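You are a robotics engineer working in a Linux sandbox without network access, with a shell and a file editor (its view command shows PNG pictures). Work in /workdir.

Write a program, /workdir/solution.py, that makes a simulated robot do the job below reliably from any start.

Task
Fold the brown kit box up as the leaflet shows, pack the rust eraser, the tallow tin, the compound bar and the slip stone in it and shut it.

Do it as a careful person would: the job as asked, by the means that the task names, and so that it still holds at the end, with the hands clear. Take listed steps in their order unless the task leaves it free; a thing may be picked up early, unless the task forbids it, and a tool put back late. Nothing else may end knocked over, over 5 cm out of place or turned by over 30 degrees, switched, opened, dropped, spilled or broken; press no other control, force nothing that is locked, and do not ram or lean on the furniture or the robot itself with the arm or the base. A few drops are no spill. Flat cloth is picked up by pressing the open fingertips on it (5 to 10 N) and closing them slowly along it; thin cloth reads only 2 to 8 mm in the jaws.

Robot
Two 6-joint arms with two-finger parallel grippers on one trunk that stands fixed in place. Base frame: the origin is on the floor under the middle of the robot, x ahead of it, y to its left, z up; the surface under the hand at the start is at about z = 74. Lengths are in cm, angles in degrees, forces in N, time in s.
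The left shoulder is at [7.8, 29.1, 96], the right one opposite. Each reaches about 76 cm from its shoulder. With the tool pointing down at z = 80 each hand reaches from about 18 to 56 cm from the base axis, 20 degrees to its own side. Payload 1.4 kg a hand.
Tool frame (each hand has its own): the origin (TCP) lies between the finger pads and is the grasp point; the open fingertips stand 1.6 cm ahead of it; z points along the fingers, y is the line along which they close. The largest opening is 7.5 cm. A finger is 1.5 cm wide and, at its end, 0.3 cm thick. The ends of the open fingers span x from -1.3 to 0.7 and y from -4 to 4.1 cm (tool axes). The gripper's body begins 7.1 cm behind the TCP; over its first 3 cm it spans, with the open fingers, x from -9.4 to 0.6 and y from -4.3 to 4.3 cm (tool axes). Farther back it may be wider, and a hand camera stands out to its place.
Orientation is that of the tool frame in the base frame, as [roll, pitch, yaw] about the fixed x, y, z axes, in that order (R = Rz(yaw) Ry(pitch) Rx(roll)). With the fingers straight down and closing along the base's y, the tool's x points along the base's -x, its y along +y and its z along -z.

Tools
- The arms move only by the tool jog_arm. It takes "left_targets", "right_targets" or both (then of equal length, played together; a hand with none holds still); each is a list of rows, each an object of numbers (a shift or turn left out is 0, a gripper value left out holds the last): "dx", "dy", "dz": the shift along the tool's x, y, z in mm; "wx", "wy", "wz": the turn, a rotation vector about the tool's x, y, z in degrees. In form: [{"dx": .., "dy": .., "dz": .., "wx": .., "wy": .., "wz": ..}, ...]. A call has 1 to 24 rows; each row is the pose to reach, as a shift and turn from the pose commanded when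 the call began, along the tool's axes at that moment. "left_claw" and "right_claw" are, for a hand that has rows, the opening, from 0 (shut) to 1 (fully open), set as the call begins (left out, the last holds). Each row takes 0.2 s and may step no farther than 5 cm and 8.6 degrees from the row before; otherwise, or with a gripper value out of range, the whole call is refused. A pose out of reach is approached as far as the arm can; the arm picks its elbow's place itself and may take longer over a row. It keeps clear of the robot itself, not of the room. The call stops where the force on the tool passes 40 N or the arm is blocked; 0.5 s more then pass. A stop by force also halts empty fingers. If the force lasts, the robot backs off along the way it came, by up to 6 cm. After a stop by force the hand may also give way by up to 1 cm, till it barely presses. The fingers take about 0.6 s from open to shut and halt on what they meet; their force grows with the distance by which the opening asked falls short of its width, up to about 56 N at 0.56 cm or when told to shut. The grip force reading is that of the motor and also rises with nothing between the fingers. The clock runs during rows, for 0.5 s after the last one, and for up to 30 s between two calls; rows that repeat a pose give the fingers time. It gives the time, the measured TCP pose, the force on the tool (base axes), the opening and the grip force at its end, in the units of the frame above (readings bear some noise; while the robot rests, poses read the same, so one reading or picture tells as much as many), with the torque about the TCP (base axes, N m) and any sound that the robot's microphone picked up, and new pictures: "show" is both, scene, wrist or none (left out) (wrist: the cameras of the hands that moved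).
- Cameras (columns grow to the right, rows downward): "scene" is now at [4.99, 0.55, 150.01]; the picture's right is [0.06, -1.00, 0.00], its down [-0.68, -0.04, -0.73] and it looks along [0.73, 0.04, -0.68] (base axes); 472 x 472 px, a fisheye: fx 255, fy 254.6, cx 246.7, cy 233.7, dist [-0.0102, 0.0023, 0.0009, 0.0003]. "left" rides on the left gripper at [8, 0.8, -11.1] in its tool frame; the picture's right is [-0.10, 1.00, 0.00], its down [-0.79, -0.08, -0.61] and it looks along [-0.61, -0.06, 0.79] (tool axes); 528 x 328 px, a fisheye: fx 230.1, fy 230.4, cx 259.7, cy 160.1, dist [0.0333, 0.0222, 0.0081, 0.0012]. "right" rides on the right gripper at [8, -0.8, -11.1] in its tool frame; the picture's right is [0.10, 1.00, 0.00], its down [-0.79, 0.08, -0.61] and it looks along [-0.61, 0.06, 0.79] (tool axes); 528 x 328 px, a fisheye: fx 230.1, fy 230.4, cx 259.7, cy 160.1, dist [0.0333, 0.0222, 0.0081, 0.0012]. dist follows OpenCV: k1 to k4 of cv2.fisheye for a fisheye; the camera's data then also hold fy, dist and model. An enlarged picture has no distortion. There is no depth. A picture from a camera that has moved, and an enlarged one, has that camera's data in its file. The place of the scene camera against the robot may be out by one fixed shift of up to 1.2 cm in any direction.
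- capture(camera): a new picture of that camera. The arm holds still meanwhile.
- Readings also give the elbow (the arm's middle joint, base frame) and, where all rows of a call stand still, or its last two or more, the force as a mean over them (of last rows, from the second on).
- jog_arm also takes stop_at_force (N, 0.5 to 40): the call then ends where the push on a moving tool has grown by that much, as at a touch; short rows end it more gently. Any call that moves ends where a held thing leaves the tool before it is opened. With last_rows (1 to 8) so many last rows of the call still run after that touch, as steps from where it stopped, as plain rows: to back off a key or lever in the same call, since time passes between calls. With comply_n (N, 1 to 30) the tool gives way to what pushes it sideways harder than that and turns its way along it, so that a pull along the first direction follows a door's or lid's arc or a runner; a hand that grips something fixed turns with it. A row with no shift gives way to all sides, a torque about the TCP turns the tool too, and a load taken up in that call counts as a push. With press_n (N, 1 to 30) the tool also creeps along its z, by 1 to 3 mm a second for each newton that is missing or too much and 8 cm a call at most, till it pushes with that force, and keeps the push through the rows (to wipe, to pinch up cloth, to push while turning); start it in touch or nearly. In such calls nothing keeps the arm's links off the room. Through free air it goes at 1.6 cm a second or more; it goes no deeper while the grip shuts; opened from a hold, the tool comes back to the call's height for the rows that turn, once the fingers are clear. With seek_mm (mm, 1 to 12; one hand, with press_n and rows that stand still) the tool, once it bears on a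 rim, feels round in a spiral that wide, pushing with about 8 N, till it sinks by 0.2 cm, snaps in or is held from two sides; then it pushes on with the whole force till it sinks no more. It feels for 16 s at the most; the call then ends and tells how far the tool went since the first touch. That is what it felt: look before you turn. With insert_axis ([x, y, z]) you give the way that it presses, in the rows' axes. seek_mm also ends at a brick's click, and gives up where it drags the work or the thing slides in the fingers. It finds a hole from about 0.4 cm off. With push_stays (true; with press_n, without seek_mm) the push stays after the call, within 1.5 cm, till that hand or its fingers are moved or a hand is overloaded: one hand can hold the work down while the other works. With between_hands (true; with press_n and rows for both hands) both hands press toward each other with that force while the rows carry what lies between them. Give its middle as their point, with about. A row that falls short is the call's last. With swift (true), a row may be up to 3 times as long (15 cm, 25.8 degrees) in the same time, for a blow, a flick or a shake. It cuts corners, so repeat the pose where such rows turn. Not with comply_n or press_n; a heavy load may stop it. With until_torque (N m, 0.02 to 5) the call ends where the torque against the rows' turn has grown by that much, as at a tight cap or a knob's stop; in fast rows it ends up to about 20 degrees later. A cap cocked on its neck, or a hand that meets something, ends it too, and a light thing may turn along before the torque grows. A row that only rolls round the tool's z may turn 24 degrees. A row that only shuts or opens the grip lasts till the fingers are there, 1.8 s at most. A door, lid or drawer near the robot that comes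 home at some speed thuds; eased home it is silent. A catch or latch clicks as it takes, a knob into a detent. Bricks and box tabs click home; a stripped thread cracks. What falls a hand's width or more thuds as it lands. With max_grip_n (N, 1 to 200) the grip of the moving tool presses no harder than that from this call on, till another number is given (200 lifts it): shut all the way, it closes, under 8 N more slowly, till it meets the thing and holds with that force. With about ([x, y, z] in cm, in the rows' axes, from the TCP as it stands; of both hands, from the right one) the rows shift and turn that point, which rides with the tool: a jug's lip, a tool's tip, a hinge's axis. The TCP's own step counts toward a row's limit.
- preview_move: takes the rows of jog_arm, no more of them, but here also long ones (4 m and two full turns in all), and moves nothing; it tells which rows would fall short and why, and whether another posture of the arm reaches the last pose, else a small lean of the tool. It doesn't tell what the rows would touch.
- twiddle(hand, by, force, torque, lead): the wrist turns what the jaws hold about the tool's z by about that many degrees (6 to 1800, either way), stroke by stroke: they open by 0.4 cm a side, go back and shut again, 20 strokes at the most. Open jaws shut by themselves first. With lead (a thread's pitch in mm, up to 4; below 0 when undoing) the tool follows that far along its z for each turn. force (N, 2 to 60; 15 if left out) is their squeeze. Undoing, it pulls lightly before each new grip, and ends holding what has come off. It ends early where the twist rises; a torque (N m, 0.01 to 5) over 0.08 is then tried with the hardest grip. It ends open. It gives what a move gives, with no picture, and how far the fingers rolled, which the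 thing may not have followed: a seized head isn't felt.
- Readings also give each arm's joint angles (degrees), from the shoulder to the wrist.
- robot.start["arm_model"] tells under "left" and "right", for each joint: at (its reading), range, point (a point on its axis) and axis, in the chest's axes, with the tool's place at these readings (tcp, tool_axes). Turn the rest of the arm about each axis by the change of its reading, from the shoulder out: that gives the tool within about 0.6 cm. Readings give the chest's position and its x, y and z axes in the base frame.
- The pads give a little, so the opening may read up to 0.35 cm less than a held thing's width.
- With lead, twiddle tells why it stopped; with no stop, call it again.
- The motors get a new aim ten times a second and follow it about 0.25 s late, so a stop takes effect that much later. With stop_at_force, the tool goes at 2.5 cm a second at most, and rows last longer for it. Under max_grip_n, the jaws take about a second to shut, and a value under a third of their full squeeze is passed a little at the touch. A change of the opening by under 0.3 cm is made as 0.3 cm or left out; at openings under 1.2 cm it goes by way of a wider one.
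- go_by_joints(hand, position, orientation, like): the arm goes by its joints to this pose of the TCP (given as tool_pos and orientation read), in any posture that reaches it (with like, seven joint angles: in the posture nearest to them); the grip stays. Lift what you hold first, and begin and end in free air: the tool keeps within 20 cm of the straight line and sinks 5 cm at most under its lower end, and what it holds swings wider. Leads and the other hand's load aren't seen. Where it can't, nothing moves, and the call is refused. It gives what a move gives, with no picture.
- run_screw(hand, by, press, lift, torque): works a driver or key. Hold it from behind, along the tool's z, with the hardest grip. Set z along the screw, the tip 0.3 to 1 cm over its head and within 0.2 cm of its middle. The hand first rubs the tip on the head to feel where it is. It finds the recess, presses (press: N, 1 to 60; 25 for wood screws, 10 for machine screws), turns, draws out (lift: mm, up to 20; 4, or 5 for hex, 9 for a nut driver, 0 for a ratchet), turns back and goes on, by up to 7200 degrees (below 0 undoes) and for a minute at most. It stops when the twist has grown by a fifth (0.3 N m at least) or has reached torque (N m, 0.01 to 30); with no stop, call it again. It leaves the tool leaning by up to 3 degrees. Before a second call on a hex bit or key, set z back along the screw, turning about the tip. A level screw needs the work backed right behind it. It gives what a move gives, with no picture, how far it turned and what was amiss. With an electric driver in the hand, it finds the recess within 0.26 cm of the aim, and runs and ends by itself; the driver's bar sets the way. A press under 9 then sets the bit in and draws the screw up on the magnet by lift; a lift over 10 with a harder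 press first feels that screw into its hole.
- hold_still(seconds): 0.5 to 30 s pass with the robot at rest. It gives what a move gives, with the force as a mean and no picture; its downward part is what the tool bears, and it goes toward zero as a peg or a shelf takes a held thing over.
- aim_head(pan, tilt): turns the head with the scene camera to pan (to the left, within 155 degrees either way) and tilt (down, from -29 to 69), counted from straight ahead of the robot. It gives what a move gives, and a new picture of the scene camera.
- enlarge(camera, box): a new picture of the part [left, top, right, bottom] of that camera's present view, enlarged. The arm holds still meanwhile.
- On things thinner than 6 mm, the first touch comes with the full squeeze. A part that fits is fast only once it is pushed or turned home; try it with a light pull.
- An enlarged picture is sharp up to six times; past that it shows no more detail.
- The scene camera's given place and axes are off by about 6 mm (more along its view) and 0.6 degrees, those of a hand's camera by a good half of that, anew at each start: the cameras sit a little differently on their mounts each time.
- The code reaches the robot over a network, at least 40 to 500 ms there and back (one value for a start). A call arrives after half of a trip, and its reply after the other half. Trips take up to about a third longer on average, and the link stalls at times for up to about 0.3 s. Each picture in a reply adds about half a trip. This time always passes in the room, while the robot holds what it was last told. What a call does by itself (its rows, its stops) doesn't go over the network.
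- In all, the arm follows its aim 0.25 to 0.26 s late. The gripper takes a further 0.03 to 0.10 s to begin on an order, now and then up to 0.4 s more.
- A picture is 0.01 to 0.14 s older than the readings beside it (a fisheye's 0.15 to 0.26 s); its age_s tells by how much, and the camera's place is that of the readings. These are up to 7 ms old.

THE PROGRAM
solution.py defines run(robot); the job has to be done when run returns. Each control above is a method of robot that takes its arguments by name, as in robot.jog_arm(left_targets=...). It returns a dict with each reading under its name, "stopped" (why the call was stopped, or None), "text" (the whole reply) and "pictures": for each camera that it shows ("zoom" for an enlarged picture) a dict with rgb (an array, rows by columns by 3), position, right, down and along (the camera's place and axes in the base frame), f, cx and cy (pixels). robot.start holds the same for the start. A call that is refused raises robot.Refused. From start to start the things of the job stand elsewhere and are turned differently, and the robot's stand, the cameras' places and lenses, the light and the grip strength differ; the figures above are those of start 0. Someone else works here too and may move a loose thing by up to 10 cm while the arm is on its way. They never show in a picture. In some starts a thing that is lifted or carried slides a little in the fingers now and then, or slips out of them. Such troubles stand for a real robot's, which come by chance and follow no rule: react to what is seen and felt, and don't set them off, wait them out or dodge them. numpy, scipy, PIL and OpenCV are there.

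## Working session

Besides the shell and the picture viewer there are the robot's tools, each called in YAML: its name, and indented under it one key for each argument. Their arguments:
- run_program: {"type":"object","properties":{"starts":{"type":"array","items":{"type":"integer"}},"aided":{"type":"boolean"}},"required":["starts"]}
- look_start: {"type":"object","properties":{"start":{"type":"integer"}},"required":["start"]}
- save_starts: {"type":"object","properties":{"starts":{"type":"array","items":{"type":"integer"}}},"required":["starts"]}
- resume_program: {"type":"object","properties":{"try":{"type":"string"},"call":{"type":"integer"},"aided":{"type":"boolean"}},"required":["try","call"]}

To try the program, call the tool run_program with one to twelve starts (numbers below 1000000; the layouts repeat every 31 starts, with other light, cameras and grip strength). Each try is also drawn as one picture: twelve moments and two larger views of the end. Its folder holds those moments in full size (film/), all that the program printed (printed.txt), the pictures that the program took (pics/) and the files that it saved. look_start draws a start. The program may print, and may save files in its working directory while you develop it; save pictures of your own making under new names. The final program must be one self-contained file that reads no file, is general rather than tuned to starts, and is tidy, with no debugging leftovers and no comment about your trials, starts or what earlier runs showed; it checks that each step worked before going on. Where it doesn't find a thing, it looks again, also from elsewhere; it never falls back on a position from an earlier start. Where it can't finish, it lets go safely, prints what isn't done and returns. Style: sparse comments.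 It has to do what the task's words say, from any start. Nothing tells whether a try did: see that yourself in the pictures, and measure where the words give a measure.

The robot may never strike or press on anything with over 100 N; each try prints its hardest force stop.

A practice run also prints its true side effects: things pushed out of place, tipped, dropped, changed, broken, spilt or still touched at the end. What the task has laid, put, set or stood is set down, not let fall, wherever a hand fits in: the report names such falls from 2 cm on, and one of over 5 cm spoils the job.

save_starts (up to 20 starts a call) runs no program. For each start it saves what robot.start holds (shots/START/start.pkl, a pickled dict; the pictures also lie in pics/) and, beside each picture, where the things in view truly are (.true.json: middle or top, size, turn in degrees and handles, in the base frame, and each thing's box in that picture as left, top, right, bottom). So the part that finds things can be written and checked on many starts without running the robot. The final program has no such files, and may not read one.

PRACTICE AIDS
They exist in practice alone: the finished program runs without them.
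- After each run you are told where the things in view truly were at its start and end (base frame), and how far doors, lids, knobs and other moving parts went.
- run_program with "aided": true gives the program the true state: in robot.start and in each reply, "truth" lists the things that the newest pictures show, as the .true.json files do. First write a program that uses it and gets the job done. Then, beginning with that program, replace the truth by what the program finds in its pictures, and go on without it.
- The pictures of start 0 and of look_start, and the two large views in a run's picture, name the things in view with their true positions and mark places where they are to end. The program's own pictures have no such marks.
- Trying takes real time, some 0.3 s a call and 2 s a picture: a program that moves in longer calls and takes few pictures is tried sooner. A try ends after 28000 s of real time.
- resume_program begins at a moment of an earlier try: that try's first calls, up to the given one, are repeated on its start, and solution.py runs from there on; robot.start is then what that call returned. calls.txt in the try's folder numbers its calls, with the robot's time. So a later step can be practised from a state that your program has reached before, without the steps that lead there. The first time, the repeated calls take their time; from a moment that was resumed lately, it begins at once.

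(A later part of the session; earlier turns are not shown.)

```bash
cd /workdir; cat src/c_see.py src/d_things.py src/e_hands.py
```

```text
class View:
    """A picture and its camera; fix takes the camera from its given pose to its true one."""

    def __init__(self, picture, fix=(NONE, np.eye(3))):
        self.camera, self.rgb = picture, np.asarray(picture['rgb'])
        axes = Rot.from_matrix(np.array([picture[k] for k in ('right', 'down', 'along')]).T).as_matrix()
        self.origin, self.axes = compose(fix, (vec(*picture['position']), axes))
        log = np.log(cv2.GaussianBlur(self.rgb.astype(np.float32), (0, 0), 0.8) + 4)
        self.light = log[..., 1]
        self.hue = np.dstack([log[..., 0] - log[..., 1], log[..., 1] - log[..., 2]])
        # The colour cast is taken from the table, the only green that fills much of a picture.
        green = (self.hue[..., 1] - self.hue[..., 0] > 0.12) & (np.abs(self.hue - (-0.03, 0.14)) < 0.12).all(-1)
        green &= self.light > 4.1
        hue, light = (np.median(a[green], 0) for a in (self.hue, self.light)) if green.sum() > 300 else ((-0.05, 0.13), 4.8)
        self.hue, self.light = (self.hue - hue).astype(np.float32), self.light - light
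        self.card = np.clip(self.hue @ np.float32([2.9, 1.9]), 0, 1) * (self.light > -1.1)
        self.table = (norm(self.hue) < 0.08) & (self.light > -1.1)

    def project(self, points):
        c = self.camera
        x, y, z = np.moveaxis((points - self.origin) @ self.axes, -1, 0)
        r = np.maximum(np.hypot(x, y), 1e-9)
        t = np.minimum(np.arctan2(r, z), 1.4)
        if c.get('model') == 'fisheye':
            t = t * (1 + sum(k * t ** (2 * i + 2) for i, k in enumerate(c['dist'])))
        else:
            t = np.tan(t)
        return np.stack([c['f'] * x * t / r + c['cx'], c.get('fy', c['f']) * y * t / r + c['cy']], -1)

    def shows(self, pixels, margin=4):
        return ((pixels > margin) & (pixels < np.array(self.light.shape[::-1]) - 1 - margin)).all(-1)


def sample(image, pixels):
    flat = np.float32(pixels if pixels.ndim == 3 else pixels[None])
    out = cv2.remap(image.astype(np.float32), flat[..., 0], flat[..., 1], cv2.INTER_LINEAR)
    return out if pixels.ndim == 3 else out[0]


def grid(x0, x1, y0, y1, pitch, z=TABLE):
    x, y = np.meshgrid(np.arange(x0, x1, pitch), np.arange(y0, y1, pitch), indexing='ij')
    return np.dstack([x, y, np.full_like(x, z, float)])


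def silhouette(view, edges):
    mask = np.zeros(view.light.shape, np.uint8)
    for points, _, normal in edges.values():
        for face in (-1, 1):
            cv2.fillPoly(mask, [np.int32(view.project(points + face * CARD / 2 * normal) * 16)], 1, shift=4)
    return cv2.morphologyEx(mask, cv2.MORPH_CLOSE, np.ones((5, 5)))


def image_normals(view, points, ways):
    normal = (view.project(points + 0.05 * ways) - view.project(points))[:, ::-1] * (1, -1)
    return normal / np.maximum(norm(normal), 1e-9)[:, None]


def match(view, pose, angles, reach, names):
    """Where the rim of these panels is seen against the table: (points in the box's frame, pixels, normals)."""
    edges = outline(pose, angles)
    mask = silhouette(view, edges)
    points, ways = (np.vstack([edges[n][i] for n in names]) for i in (0, 1))
    faces = np.vstack([np.tile(edges[n][2], (len(edges[n][0]), 1)) for n in names]) * CARD / 2
    at, normal = view.project(points), image_normals(view, points, ways)
    thick = ((view.project(points + faces) - at) * normal).sum(1)
    gap = (np.abs(thick) + 2.5)[:, None] * normal
    side = sample(mask, at - gap) - sample(mask, at + gap)
    points, normal = points + faces * np.sign(thick * side)[:, None], normal * np.sign(side)[:, None]
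    at, steps = view.project(points), np.arange(-reach - 3, reach + 3.1, 0.5)
    line = at[:, None] + normal[:, None] * steps[:, None]
    card, table = sample(view.card, line), sample(view.table, line)
    crossing = (card[:, 6:-7] > 0.5) & (card[:, 7:-6] <= 0.5) & (card[:, 1:-12] > 0.7) & (table[:, 12:-1] > 0.5)
    rows, i = np.arange(len(at)), np.where(crossing, np.abs(steps[6:-7]), 1e3).argmin(1)
    a, b = card[rows, i + 6], card[rows, i + 7]
    found = at + normal * (steps[i + 6] + 0.5 * (a - 0.5) / np.maximum(a - b, 1e-6))[:, None]
    seen = crossing[rows, i] & (np.abs(side) > 0.9) & view.shows(at)
    return (points[seen] - pose[0]) @ pose[1], found[seen], normal[seen]


def align(view, pose, angles, freedom, reaches, names=PANELS):
    """Fits the box's pose, as loose as freedom (shift, turn) says; also tells how many rim points then agree."""
    x = np.zeros(6)

    def moved(x):
        return pose[0] + (x * freedom)[:3], spin((x * freedom)[3:]) @ pose[1]

    def misses(x):
        t, R = moved(x)
        return np.r_[((view.project(points @ R.T + t) - pixels) * normals).sum(1), x]

    for reach in reaches:
        points, pixels, normals = match(view, moved(x), angles, reach, names)
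        x = least_squares(misses, x, loss='soft_l1', f_scale=max(0.5, reach / 6), max_nfev=12).x
    return moved(x), int((np.abs(misses(x)[:-6]) < 0.4 * reaches[-1]).sum())


def search(view, angles):
    """Rough poses of the box, the likeliest first."""
    pixels = view.project(grid(-25, 115, -85, 85, 1))
    brown = (sample(view.card, pixels) > 0.75).astype(np.float32)
    evidence = brown - sample(view.table, pixels)
    found = []
    for yaw in range(0, 360, 4):
        shape = np.zeros((81, 81), np.uint8)
        for points, _, _ in outline((vec(40, 40, 0), turn(UP, yaw)), angles).values():
            points = points[:, :2] + points[:, 2:] * (0.55, 0)
            cv2.fillPoly(shape, [np.int32(points[:, ::-1] * 16)], 1, shift=4)
        shape = 2 * np.float32(shape) - cv2.dilate(shape, np.ones((7, 7)))
        _, score, _, (j, i) = cv2.minMaxLoc(cv2.matchTemplate(evidence, shape, cv2.TM_CCORR))
        found.append((score, lying(i + 15, j - 45, wrap(yaw, 180), 1 if abs(wrap(yaw)) < 90 else -1)))
    return [pose for _, pose in sorted(found, key=lambda f: -f[0])[:6]]


def fingertips(views, hand):
    """The open fingers' ends, as points of the tool and as pixels."""
    light, found = np.percentile([np.exp(v.light) for v in views], 80, axis=0), []
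    for s in (-1, 1):
        point = vec(0.5, 3.77 * s, 1.6)
        at, back = (views[0].project(hand[0] + hand[1] @ p) for p in (point, point - (0, -0.5 * s, 2)))
        ahead = unit(at - back)
        pixels = at + grid(-20, 16, -18, 18, 0.25)[..., :2] @ np.array([ahead, (-ahead[1], ahead[0])])
        patch = sample(light, pixels)
        dark = patch < (np.percentile(patch, 3) + np.median(patch[-20:])) / 2
        labels = cv2.connectedComponents(np.uint8(dark))[1]
        if dark[0].any():
            finger = labels == np.bincount(labels[0][dark[0]]).argmax()
            end = np.flatnonzero(finger.any(1))[-1]
            if 8 < end < len(patch) - 8:
                found.append((point, pixels[end][finger[end - 8:end + 1].any(0)].mean(0)))
    return found


def calibrate(arm, shots, blank):
    """Finds the arm's errors and its camera's from shots (joints, reading, picture) of the flat blank."""
    views = [View(picture) for _, _, picture in shots]
    tips, hand = fingertips(views, shots[0][1]), shots[0][1]
    sights = []
    for (q, reading, _), view in zip(shots, views):
        guess = compose(compose(reading, invert(compose(arm.true.fk(q)[:2], arm.mount))), blank)
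        starts = [compose((reading[0] - spin(w) @ reading[0], spin(w)), guess) for w in 4 * np.r_[[NONE], np.eye(3), -np.eye(3)]]
        pose, count = max((align(view, s, {}, np.full(6, 8), (20, 12, 6, 3, 1.5)) for s in starts), key=lambda f: f[1])
        if count > 60:
            sights.append((q, compose(compose(blank, invert(pose)), reading)))
    scale = np.repeat([0.8, 2.5, 1.0, 0.8, 0.4, 0.3], 3)
    lens = hand[1].T @ (views[0].origin - hand[0])

    def model(x):
        x = x * scale
        return arm.told.bent(x), (lens + x[12:15] - spin(x[15:]) @ lens, spin(x[15:]))

    def misses(x):
        chain, mount = model(x)
        out = [x]
        for q, (p, R) in sights:
            c, Rc = compose(chain.fk(q)[:2], mount)
            out += [(c + Rc @ TIP - p - R @ TIP) / 0.12, rotvec(Rc @ R.T) / 0.3]
        t, R = compose(hand, invert(mount))
        return np.concatenate(out + [(views[0].project(t + R @ point) - pixel) / 0.6 for point, pixel in tips])

    fit = least_squares(misses, np.zeros(18), loss='soft_l1', max_nfev=15)
    good = np.abs(fit.fun[18:18 + 6 * len(sights)]).reshape(-1, 6).max(1, initial=0) < 3.5
    if good.sum() >= 3:
        arm.true, arm.mount = model(fit.x)
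    return good.sum()


class Thing:
    """One of the things to pack: a block with a white band round its middle, or the round tin."""

    def __init__(self, name, size, low, high):
        self.name, self.size, self.colours, self.round = name, vec(*size), (low, high), size[0] == size[1]
        self.place, self.yaw = None, 0

    def pattern(self, yaw, slant, pitch):
        """Its coloured and its white parts as seen from above, its foot displaced by slant."""
        n = int(6.5 / pitch)
        image = np.zeros((8 * n + 4,) * 2, np.uint8)
        length, width = self.size[:2] / 2
        if self.round:
            parts = [(np.array([sincos(a) for a in range(0, 360, 15)]) * 0.88 * width, 1)]
        else:
            corners = np.array([(1, 1), (1, -1), (-1, -1), (-1, 1)]) * (length, width)
            parts = [(corners, 1), (corners * (0.47, 1), 2)]
        for depth in [0] if self.round else np.linspace(1, 0, 6):
            for corners, kind in parts:
                points = (corners @ turn(UP, yaw)[:2, :2].T + depth * slant) / pitch * 4 + 4 * n + 1.5
                cv2.fillConvexPoly(image, np.int32(points[:, ::-1] * 16), kind, shift=4)
        return [cv2.resize(np.float32(image == k), (2 * n + 1,) * 2, interpolation=cv2.INTER_AREA) for k in (1, 2)]

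    def scan(self, view, x0, x1, y0, y1, pitch, yaws):
        """Its best fit in that part of the table: (share of it that is seen, place, yaw)."""
        n = int(6.5 / pitch)
        points = grid(x0 - n * pitch, x1 + (n + 1) * pitch, y0 - n * pitch, y1 + (n + 1) * pitch, pitch, TABLE + self.size[2])
        pixels = view.project(points)
        colour = np.dstack([view.hue, view.light])
        own = sample(((colour > self.colours[0]) & (colour < self.colours[1])).all(-1), pixels)
        white = sample((norm(view.hue - (0.1, -0.04)) < 0.085) & (view.light > -0.05), pixels)
        ground = sample((norm(view.hue) < 0.055) | (norm(view.hue - (0.26, 0.19)) < 0.08), pixels)
        ray = view.origin - vec((x0 + x1) / 2, (y0 + y1) / 2, TABLE)
        best = -1, None, 0
        for yaw in yaws[:1] if self.round else yaws:
            ends, band = self.pattern(yaw, np.clip(ray[:2] / ray[2] * self.size[2], -3, 3), pitch)
            score = cv2.matchTemplate(own - ground - white / 2, ends, cv2.TM_CCORR) / ends.sum()
            if not self.round:
                middle = cv2.matchTemplate(white - ground - own / 2, band, cv2.TM_CCORR) / band.sum()
                score = (score + middle + np.minimum(score, middle)) / 3
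            _, top, _, (j, i) = cv2.minMaxLoc(score)
            if top > best[0]:
                best = top, points[i + n, j + n] * (1, 1, 0) + TABLE * UP, yaw
        return best

    def find(self, view, region):
        """Looks for it in the region (x0, x1, y0, y1); tells whether it is there."""
        _, (x, y, _), yaw = self.scan(view, *region, 0.4, range(0, 180, 15))
        score, place, yaw = self.scan(view, x - 1.2, x + 1.2, y - 1.2, y + 1.2, 0.1, np.arange(yaw - 21, yaw + 22, 3))
        self.score = score
        if score > 0.35:
            self.place, self.yaw = place, yaw
        return score > 0.35


def make_things():
    return [Thing('rust eraser', (6.4, 4, 2), (-0.05, -0.4, -1.5), (0.16, -0.07, 0.2)),
            Thing('tallow tin', (5.2, 5.2, 2), (-3, -3, -3), (-0.15, -0.35, 3)),
            Thing('compound bar', (6.6, 3, 2), (-3, 0.08, -3), (-0.14, 3, 3)),
            Thing('slip stone', (7, 2.6, 1.8), (0.37, 0.1, -3), (3, 3, 3))]


class Hands(Body):
    """Simple things that a hand does."""

    def go(self, arm, p, R, pt=TIP, claw=None, over=10):
        """Up, across and down to p."""
        here, z = arm.aim[0] + arm.aim[1] @ pt, TABLE + over
        self.move({arm: [(np.maximum(here, (-99, -99, z)), arm.aim[1]), (np.maximum(p, (-99, -99, z)), R), (p, R)]},
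                  pt=pt, claw=claw, step=4.5)

    def touch(self, arm, p, R, force=4, pt=TIP, claw=0, over=9):
        """Sets the fingertip down on p, and tells where it came to rest."""
        low = 0.75 * abs(R[2, 0]) * UP
        self.go(arm, p + low + 2 * UP, R, pt, claw, over)
        self.move({arm: [(p + low + 0.3 * UP, R), (p + low, R, -force * UP)]}, step=0.45, pt=pt)
        return arm.tip(pt)

    def hold(self, arm, p, R, force, over=9):
        self.touch(arm, p, R, over=over)
        self.move({arm: [(arm.tip(), R, force)]})

    def leave(self, arm, up=10, aside=NONE, pt=TIP):
        p, R = arm.tip(pt), arm.aim[1]
        self.move({arm: [(p, R, arm.aim[2] * 0.2), (p + UP, R), (p + up * UP + aside, R)]}, pt=pt)

    def park(self, *arms, wide=False):
        ways = {}
        for arm in arms or self.arms:
            s, here = arm.side, arm.aim[0] + arm.aim[1] @ TIP
            ways[arm] = [(vec(30, 37 * s, TABLE + 24), frame(-UP, vec(-1, 0, 0)))]
            if here[2] < TABLE + 16:
                ways[arm].insert(0, (vec(here[0], here[1] + 2 * s, TABLE + 16), arm.aim[1]))
            if wide:
                ways[arm].append((vec(14, 53 * s, TABLE + 24), frame(vec(0, 0.3 * s, -1), vec(-0.4, -s, 0))))
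        ways = {arm: w for arm, w in ways.items() if norm(w[-1][0] - arm.tip()) > 3}
        if ways:
            self.move(ways, step=4.8)

    def wait(self, seconds):
        self.call('hold_still', seconds=seconds)

    def wrist_view(self, arm):
        picture = self.call('capture', camera=arm.name)['pictures'][arm.name]
        return View(picture, compose(compose((arm.p, arm.R), arm.mount), invert(arm.reading)))


class Eyes(Hands):
    """What is known of the table, the box and the things."""

    def __init__(self, robot):
        super().__init__(robot)
        self.things, self.angles, self.fix = make_things(), {}, (NONE, np.eye(3))

    def zoom(self, points):
        pixels = self.scene.project(points)
        low, high = pixels.min(0), pixels.max(0)
        half = min(max((high - low).max() / 2 + 14, 40), 230)
        middle = np.clip((low + high) / 2, half, np.array(self.scene.light.shape[::-1]) - half)
        box = np.r_[middle - half, middle + half].astype(int).tolist()
        return View(self.call('enlarge', camera='scene', box=box)['pictures']['zoom'], self.fix)

    def overview(self):
        self.park(wide=True)
        return self.zoom(np.array([(x, y, TABLE) for x in (20, 80) for y in (-60, 60)]))

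    def first_look(self):
        """Finds the blank, and sets the scene camera right by it."""
        self.park(wide=True)
        picture = self.call('aim_head', pan=0, tilt=58)['pictures']['scene']
        self.scene = View(picture)
        self.box = Box(self.seek(self.overview()))
        view = self.zoom(self.box_points())
        pose, _ = align(view, self.box.pose, {}, vec(3, 3, 1.2, 0.5, 0.5, 4), (10, 5, 3, 1.5))
        self.box = Box(lying(*pose[0][:2], heading(pose[1]), self.box.lid))
        self.fix = compose(self.box.pose, invert(pose))
        self.scene = View(picture, self.fix)
        self.front, self.back = self.arms[::-self.box.lid]
        self.map_table()

    def seek(self, view):
        pose, count = max((align(view, p, self.angles, vec(5, 5, 0, 0, 0, 8), (8, 5, 3, 1.5))
                           for p in search(view, self.angles)), key=lambda f: f[1])
        if count < 30:
            raise Failed('the box is not found')
        return pose

    def box_points(self):
        return np.vstack([e[0] for e in outline(self.box.pose, self.angles).values()])

    def footprint(self, pose):
        """The cells of the map that the box covers in this pose."""
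        cells = np.zeros(self.cells.shape[:2], np.uint8)
        for points, _, _ in outline(pose, self.angles).values():
            cv2.fillPoly(cells, [np.int32((points - self.cells[0, 0])[:, 1::-1] * 32)], 1, shift=4)
        return cells

    def map_table(self):
        """The table's free top, its front edge, and how far from the robot the leaflet stands."""
        self.cells = grid(10, 100, -75, 75, 0.5)
        x, y = self.cells[:, 0, 0], self.cells[0, :, 1]
        green = sample(self.scene.table & (self.scene.light > -0.45), self.scene.project(self.cells)) > 0.5
        green = cv2.morphologyEx(np.uint8(green), cv2.MORPH_OPEN, np.ones((3, 3)))
        self.edge = np.percentile(x[green.argmax(0)][green.any(0) & (y > -40) & (y < 55)], 30)
        free = green | cv2.dilate(self.footprint(self.box.pose), np.ones((5, 5)))
        free[x < self.edge] = 0
        filled = cv2.morphologyEx(free, cv2.MORPH_CLOSE, cv2.getStructuringElement(cv2.MORPH_ELLIPSE, (21, 21)))
        self.free = np.where(np.abs(y) < 54, filled, free)
        self.leaflet = x[((filled[:, np.abs(y) < 26] == 0).sum(1) > 6) & (x > self.edge + 25)].min(initial=100)

    def calibrate_arms(self):
        """The hands' cameras look at the flat blank from several postures."""
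        x, y, _ = self.box(0, 7, 0)
        B = Box(lying(min(np.clip(x, 37, 46), self.leaflet - 18), np.clip(y, -8, 8), 0))
        shots = {arm: [] for arm in self.arms}
        self.park()
        for posture, side, out, u, v, z in ((B.square, 5, 10, 0, 16, 14), (B.square, 12, 25, 7, 19, 10),
                                            (B.square, 42, 5, 0, 13, 8), (B.square, 0, -5, -5, 13, 8),
                                            (B.lean, 10, 3, -3, 20, 11), (B.lean, 32, -3, 6, 10, 8),
                                            (B.lean, 32, 10, -8, 10, 8)):
            self.move({arm: [(B(u, arm.side * v, z), posture(arm, side, out))] * 4 for arm in self.arms},
                      claw=1, step=4.5, show='wrist')
            for arm in self.arms:
                shots[arm].append((arm.q, arm.reading, self.reply['pictures'][arm.name]))
        good = [calibrate(arm, shots[arm], self.box.pose) for arm in self.arms]
        for arm in self.arms:
            arm.read(self.reply)
            arm.settle()
        return good

    def look(self):
        """Finds the box anew, with the hands out of the way."""
        self.park()
        view = self.zoom(self.box_points())
        pose, count = align(view, self.box.pose, self.angles, vec(4, 4, 0, 0, 0, 8), (30, 16, 8, 4, 2))
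        self.box, self.view, self.count = Box(pose), view, count
        return self.box
```

```bash
cd /workdir; cat src/f_carry.py src/g_fold.py src/dev.py; cat tools/lib2.py tools/sh.sh
```

```text
class Carrier(Eyes):
    """Moves the things, and the box as a whole."""

    def find_things(self, things):
        for _ in range(2):
            view = self.overview()
            things = [t for t in things if not t.find(view, (max(self.edge, 15), 82, -64, 58))]
            if not things:
                return
        raise Failed('the %s is not found' % things[0].name)

    def grasp_for(self, arm, thing):
        """The most upright grasp that the arm reaches: (tool axes, width, tilt)."""
        out = thing.place - arm.true.points[0]
        radial = np.degrees(np.arctan2(out[1], out[0]))
        choices = [(tilt + 3 * abs(roll) + 1.5 * abs(skew) + across, tilt, roll, skew, across)
                   for tilt in (0, 15, 30, 45, 60) for roll in (0, -12, 12) for skew in (0, -12, 12, -24, 24)
                   for across in ((0, 90) if thing.size[0] < JAW - 0.8 and not skew else (0,))]
        for _, tilt, roll, skew, across in sorted(choices):
            yaw = radial + skew + (0 if thing.round else wrap(thing.yaw + across - radial, 180))
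            R = turn(UP, yaw) @ turn((1, 0, 0), roll) @ turn((0, 1, 0), -tilt) @ frame(-UP, vec(-1, 0, 0))
            if all(norm(arm.true.ik(thing.place + z * UP - R @ TIP, R, vec(0, 50, 60, 50, 90, 0), TIP, SPARE + 1)[1:]) < 1
                   for z in (0.5, 5)):
                return R, thing.size[0 if across else 1], max(tilt, 2 * abs(roll), across / 2)
        raise Failed('the %s is out of reach' % thing.name)

    def pick(self, thing, over):
        """Takes the thing and lifts it; tells the arm, or None if it was missed."""
        arm = self.left if thing.place[1] > 0 else self.right
        self.park(arm)
        for _ in range(3):
            R, width, _ = self.grasp_for(arm, thing)
            last = thing.place
            self.go(arm, last + 5 * UP - 4 * R[:, 2], R, claw=1, over=over)
            if not thing.find(self.wrist_view(arm), np.repeat(last[:2], 2) + (-13, 13, -13, 13)):
                return None
            if norm(thing.place - last) < 2.5:
                break
        R, width, _ = self.grasp_for(arm, thing)
        on_card = cv2.dilate(self.footprint(self.box.pose), np.ones((5, 5)))[self.cell(thing.place)]
        p = thing.place + (0.35 + CARD * on_card + 0.75 * abs(R[2, 0]) + (width / 2 + 1.2) * abs(R[2, 1])) * UP
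        claw = min(1, (width + 3) / JAW)
        self.move({arm: [(p + 3.5 * UP, R)] * 2}, claw=claw, step=1.5)
        miss = p + 3.5 * UP - arm.tip()
        self.move({arm: [(p + miss * (0.6, 0.6, 0), R)] * 2}, step=0.7)
        self.move({arm: [(arm.aim[0] + R @ TIP, R)] * 7}, claw=0, max_grip_n=GRIP)
        thing.held = compose(invert((arm.p, arm.R)), (thing.place, turn(UP, thing.yaw)))
        self.move({arm: [(p + 3 * UP, R)]}, step=1)
        if arm.width > 1.2:
            return arm
        self.move({arm: [(p + 3 * UP, R)] * 2 + [(p + 8 * UP, R)]}, claw=1)
        return None

    def put(self, arm, thing, place, yaw, over):
        """Sets the held thing down, its long side (or the jaws' normal) along yaw; tells whether it got there."""
        pt, grip = thing.held[0], arm.aim[1]
        axis = np.cross(grip[:, 1], UP) if thing.round else grip @ thing.held[1][:, 0]
        swing = wrap(yaw - np.degrees(np.arctan2(axis[1], axis[0])), 180)
        R = min((turn(UP, swing + k) @ grip for k in (0, 180)), key=lambda R: R[0, 0])
        self.go(arm, place + over * UP, R, pt, over=over)
        if arm.width > 1.2:
            self.move({arm: [(place + 2 * UP, R)] * 2}, pt=pt, step=1.5)
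            place = place + (place - arm.tip(pt)) * (0.7, 0.7, 0)
            self.move({arm: [(place + 0.2 * UP, R), (place, R, -4 * UP)]}, pt=pt, step=0.4)
        arrived = arm.width > 1.2
        here = arm.tip(pt)
        self.move({arm: [(here, R)] * 4 + [(here + 7.5 * UP, R)]}, pt=pt, step=1.5,
                  claw=min(1, (arm.width + 1.5) / JAW), max_grip_n=200)
        if arrived:
            thing.place, thing.yaw = place * (1, 1, 0) + TABLE * UP, yaw
        return arrived

    def carry(self, thing, target, over):
        """Brings the thing to target(arm), which gives (place, yaw)."""
        for _ in range(5):
            arm = self.pick(thing, over)
            if arm and self.put(arm, thing, *target(arm), over):
                return
            self.find_things([thing])
        raise Failed('the %s could not be carried' % thing.name)

    def cell(self, p):
        return tuple(np.clip(np.round((p - self.cells[0, 0])[:2] * 2).astype(int), 0, np.array(self.cells.shape[:2]) - 1))

    def make_room(self, *stations):
        """Sets aside what lies on the box or in its way to these places (x, y), and what is hard to reach."""
        B = self.box
        swept = self.footprint(B.pose)
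        for x, y in stations:
            for k in np.linspace(0, 1, 6):
                swept |= self.footprint(lying(*(B.middle[:2] + k * (vec(x, y) - B.middle[:2])), B.yaw * (1 - k), B.lid))
            B = Box(lying(x, y, 0, B.lid))
        room, margin = (cv2.distanceTransform(m, cv2.DIST_L2, 5) / 2 for m in (1 - swept, self.free))

        def spot(arm):
            tilt = self.grasp_for(arm, thing)[2]
            out = (self.cells - arm.true.points[0])[..., :2]
            apart = np.min([norm(self.cells - t.place) for t in self.things if t is not thing], 0)
            cost = (3 * np.maximum(9.5 - room, 0) ** 2 + 30 * np.maximum(5.5 - margin, 0) ** 2
                    + 5 * np.maximum(10 - apart, 0) ** 2 + 5 * np.maximum(24 - self.cells[..., 0], 0) ** 2
                    + np.maximum(np.abs(norm(out) - 37 - tilt / 8) - 9 + tilt / 10, 0) ** 2
                    + 3 * np.maximum(arm.side * self.cells[..., 1] - 50, 0) ** 2 + 0.2 * norm(self.cells - thing.place))
            i = np.unravel_index(np.where(arm.side * self.cells[..., 1] > 5, cost, 1e9).argmin(), cost.shape)
            return self.cells[i], np.degrees(np.arctan2(out[i][1], out[i][0]))

        for thing in sorted(self.things, key=lambda t: -room[self.cell(t.place)]):
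            arm = self.left if thing.place[1] > 0 else self.right
            if room[self.cell(thing.place)] < 6.5 or self.grasp_for(arm, thing)[2] > 20:
                self.carry(thing, spot, 9)

    def shift(self, x, y, spots, within=1.2):
        """Slides the box to (x, y), square to the robot, with a fingertip pressed on each of two spots (v)."""
        for _ in range(6):
            B = self.box
            way = vec(x, y) - B.middle[:2]
            if norm(way) < within and abs(B.yaw) < 2.5:
                return
            n = int(max(abs(B.yaw) / 8, norm(way) / 4)) + 1
            stages = [Box(lying(*(B.middle[:2] + way * k), B.yaw * (1 - k), B.lid)) for k in np.linspace(0, 1, n + 1)]
            tracks = {}
            for arm, v in zip((self.front, self.back), spots):
                options = [np.array([S(u, v + dv, CARD) for S in stages]) for u in np.arange(-6, 6.1, 1.5) for dv in (-2, 0, 2)]
                tracks[arm] = min(options, key=lambda t: 9 * max(self.edge + 3 - t[:, 0].min(), 0) + max(t[:, 0].max() - 52, 0)
                                  + 0.1 * norm(t[0] - B(0, v, 0)))
            R = {arm: stages[-1].lean(arm, 15, np.clip(t[:, 0].max() - 35, 0, 22)) for arm, t in tracks.items()}
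            self.move({arm: [(t[0] + 12 * UP, R[arm]), (t[0] + 2 * UP, R[arm])] for arm, t in tracks.items()}, claw=0, step=4.5)
            self.move({arm: [(t[0] + 0.5 * UP, R[arm]), (t[0] + 0.2 * UP, R[arm], -6 * UP)] for arm, t in tracks.items()}, step=0.5)
            for arm, t in tracks.items():
                t += arm.tip() - t[0]
            push = {arm: unit(t[-1] - t[0]) * 3 - 6 * UP for arm, t in tracks.items()}
            self.move({arm: [(p, R[arm], push[arm]) for p in t] for arm, t in tracks.items()}, step=1)
            for _ in range(3):
                short = {arm: (t[-1] - arm.tip()) * (1, 1, 0) for arm, t in tracks.items()}
                if max(map(norm, short.values())) < 0.4:
                    break
                push = {arm: push[arm] + 0.9 * short[arm] for arm in tracks}
                self.move({arm: [(t[-1], R[arm], push[arm])] * 2 for arm, t in tracks.items()}, step=0.5)
            self.move({arm: [(arm.tip(), R[arm], -3 * UP), (arm.tip() + UP, R[arm]), (arm.tip() + 10 * UP, R[arm])]
                       for arm in tracks})
            self.box = stages[-1]
            self.look()
        if norm(vec(x, y) - self.box.middle[:2]) > 3 or abs(self.box.yaw) > 8:
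            raise Failed('the box could not be slid into place')


class Job(Carrier):
    def prepare(self):
        self.first_look()
        self.find_things(self.things)
        print('edge', self.edge, 'leaflet', self.leaflet, 'box', self.box.middle, self.box.yaw, [t.place[:2] for t in self.things])
        print('calibration', self.calibrate_arms())
        self.y = -6 * self.box.lid
        self.x_far = min(41, self.leaflet - 20)
        self.x_near = min(max(41, self.edge + 12.5), self.leaflet - 17)
        self.look()
        self.make_room((self.x_far, self.y), (self.x_near, self.y))
        self.look()
        self.shift(self.x_far, self.y, (-11, 18))

# ---- development only ----
import pickle,builtins,os,base64,zlib
np.set_printoptions(precision=1,suppress=True,linewidth=200)
RES=None
def print(*a):
    if os.environ.get('DRY'): return builtins.print(*a)
    with open('log.txt','a') as f: builtins.print(*a,file=f)
TN={'front wall':'front','wall top':'top','inner wall':'inner','back wall':'back','lid':'lid','lid flap':'flap'}
class Dev(Job):
    def __init__(s,robot):
        s.n=0; s.truth={}; s.seen=[]; s.shown={}
        if RES:
            s.__dict__.update(pickle.loads(zlib.decompress(base64.b64decode(RES)))); s.robot=robot
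        else: super().__init__(robot)
        s.note(robot.start)
    def note(s,r):
        if r.get('truth'):
            s.seen=[t['name'].replace('brown kit box ','') for t in r['truth']]
            s.truth.update(zip(s.seen,r['truth']))
    def call(s,name,**k):
        s.n+=1; r=super().call(name,**k); s.note(r)
        extra=[l[:150] for l in r['text'].split('\n') if l and not l.startswith(('t:','left_','right_','chest','head','stops so far','stopped in','heard')) and 'joints allow' not in l]
        if r.get('heard'): print('  SOUND',s.n,r.get('heard'))
        if name=='jog_arm' and (extra or r['stopped']): print('  [%d]'%s.n,(r['stopped'] or '')[:90],*extra)
        return r
    def mark(s,tag):
        print('MARK',tag,s.n)
        d={k:v for k,v in s.__dict__.items() if k not in ('robot','view','scene','reply','cells')}
        d['reply']={k:v for k,v in s.reply.items() if k!='pictures'}
        sc=View.__new__(View); sc.origin,sc.axes,sc.light=s.scene.origin,s.scene.axes,np.zeros(s.scene.light.shape,'uint8'); sc.camera={k:v for k,v in s.scene.camera.items() if k!='rgb'}
        d['scene']=sc; d['cells']=s.cells
        class P(pickle.Pickler):
            def reducer_override(p,o):
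                if isinstance(o,type) and o.__name__ in ('Arm','Chain','Box','Thing','View'): return eval,("CLASSES['%s']"%o.__name__,)
                return NotImplemented
        with open('mark_%s_%d.pkl'%(tag,s.n),'wb') as f: P(f).dump(d)
    def st(s,a,tag,pt=TIP):
        B=s.box; print('[%d] %s %s at'%(s.n,tag,a.name[0]),B.local(a.tip(pt)),'off',B.R.T@(a.tip(pt)-a.aim[0]-a.aim[1]@pt),'F',B.R.T@a.force(pt),'w',a.width)
    def true_angles(s):
        out={}; m=s.box.lid
        for n in s.seen:
            t=s.truth[n]
            if 'now' not in t: continue
            w=n.split(); sg=(-1 if w[0]=='left' else 1)*m
            out[TN[n] if n in TN else ('side',sg) if w[1]=='side' else ('wing',sg) if w[1]=='lid' else ('ear',sg,-1 if w[1]=='front' else 1)]=t['now']
        return out
    def ang(s,tag,cam=None):
        if cam=='zoom': s.zoom(s.box_points())
        elif cam: s.call('capture',camera=cam)
        b=s.truth.get('brown kit box')
        if not b: return
        now={k:v for k,v in s.true_angles().items() if abs(v-s.shown.get(k,0))>1.9}; s.shown.update(now)
        nm=lambda k:k if isinstance(k,str) else k[0]+''.join('+' if x>0 else '-' for x in k[1:])
        print('[%d] %s:'%(s.n,tag),', '.join('%s %d'%(nm(n),round(v)) for n,v in now.items()),'|',*b['centre'][:2],int(b['yaw']),'tilt %d'%b['tilt'] if b['tilt'] else '')
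    def look(s,*a,**k):
        B=super().look(*a,**k); s.ang('look (%.1f %.1f %.0f) n=%d'%(*B.middle[:2],B.yaw,s.count))
        if s.truth: pickle.dump(dict(pic=s.view.camera,fix=s.fix,pose=B.pose,angles=dict(s.angles),true=s.true_angles(),shown=dict(s.shown),box=s.truth['brown kit box']),open('look_%03d.pkl'%s.n,'wb'))
        return B
builtins.CLASSES={c.__name__:c for c in (Arm,Chain,Box,Thing,View)}
import sys,os,pickle,glob,json
os.environ['DRY']='1'
exec(''.join(open(f).read() for f in sorted(glob.glob('/workdir/src/[a-z]_*.py'))))
np.set_printoptions(precision=2,suppress=True,linewidth=200)
def loadpic(f):
    c=json.load(open(f[:-4]+'.json')); c['rgb']=cv2.imread(f)[...,::-1].copy(); return c
def draw(view,pose,angles={},S=2,extra=None):
    im=cv2.resize(view.rgb[...,::-1],None,fx=S,fy=S,interpolation=cv2.INTER_CUBIC)
    for n,(P,_,_) in outline(pose,angles).items():
        for u in view.project(P): cv2.circle(im,(int((u[0]+.5)*S),int((u[1]+.5)*S)),1 if S>1 else 0,(255,0,0),-1)
    if extra is not None:
        for u in extra: cv2.circle(im,(int((u[0]+.5)*S),int((u[1]+.5)*S)),1,(0,0,255),-1)
    return im
def start(s): return pickle.load(open(f'/workdir/shots/{s}/start.pkl','rb'))
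def truths(s,cam='scene'): return {t['name']:t for t in json.load(open(f'/workdir/shots/{s}/pics/000_{cam}.true.json'))['things']}
#!/bin/bash
# usage: sh.sh cols scale pattern [sed selection]
R=$(ls -d /workdir/runs/* | sort | tail -1); [ -n "$RUN" ] && R=$(ls -d /workdir/runs/$RUN*| tail -1)
python3 /workdir/tools/mont.py /tmp/a.png $1 $2 $(ls $R/pics/*.png | grep -v /000_ | grep -E "$3" | sed -n "${4:-p}")
```

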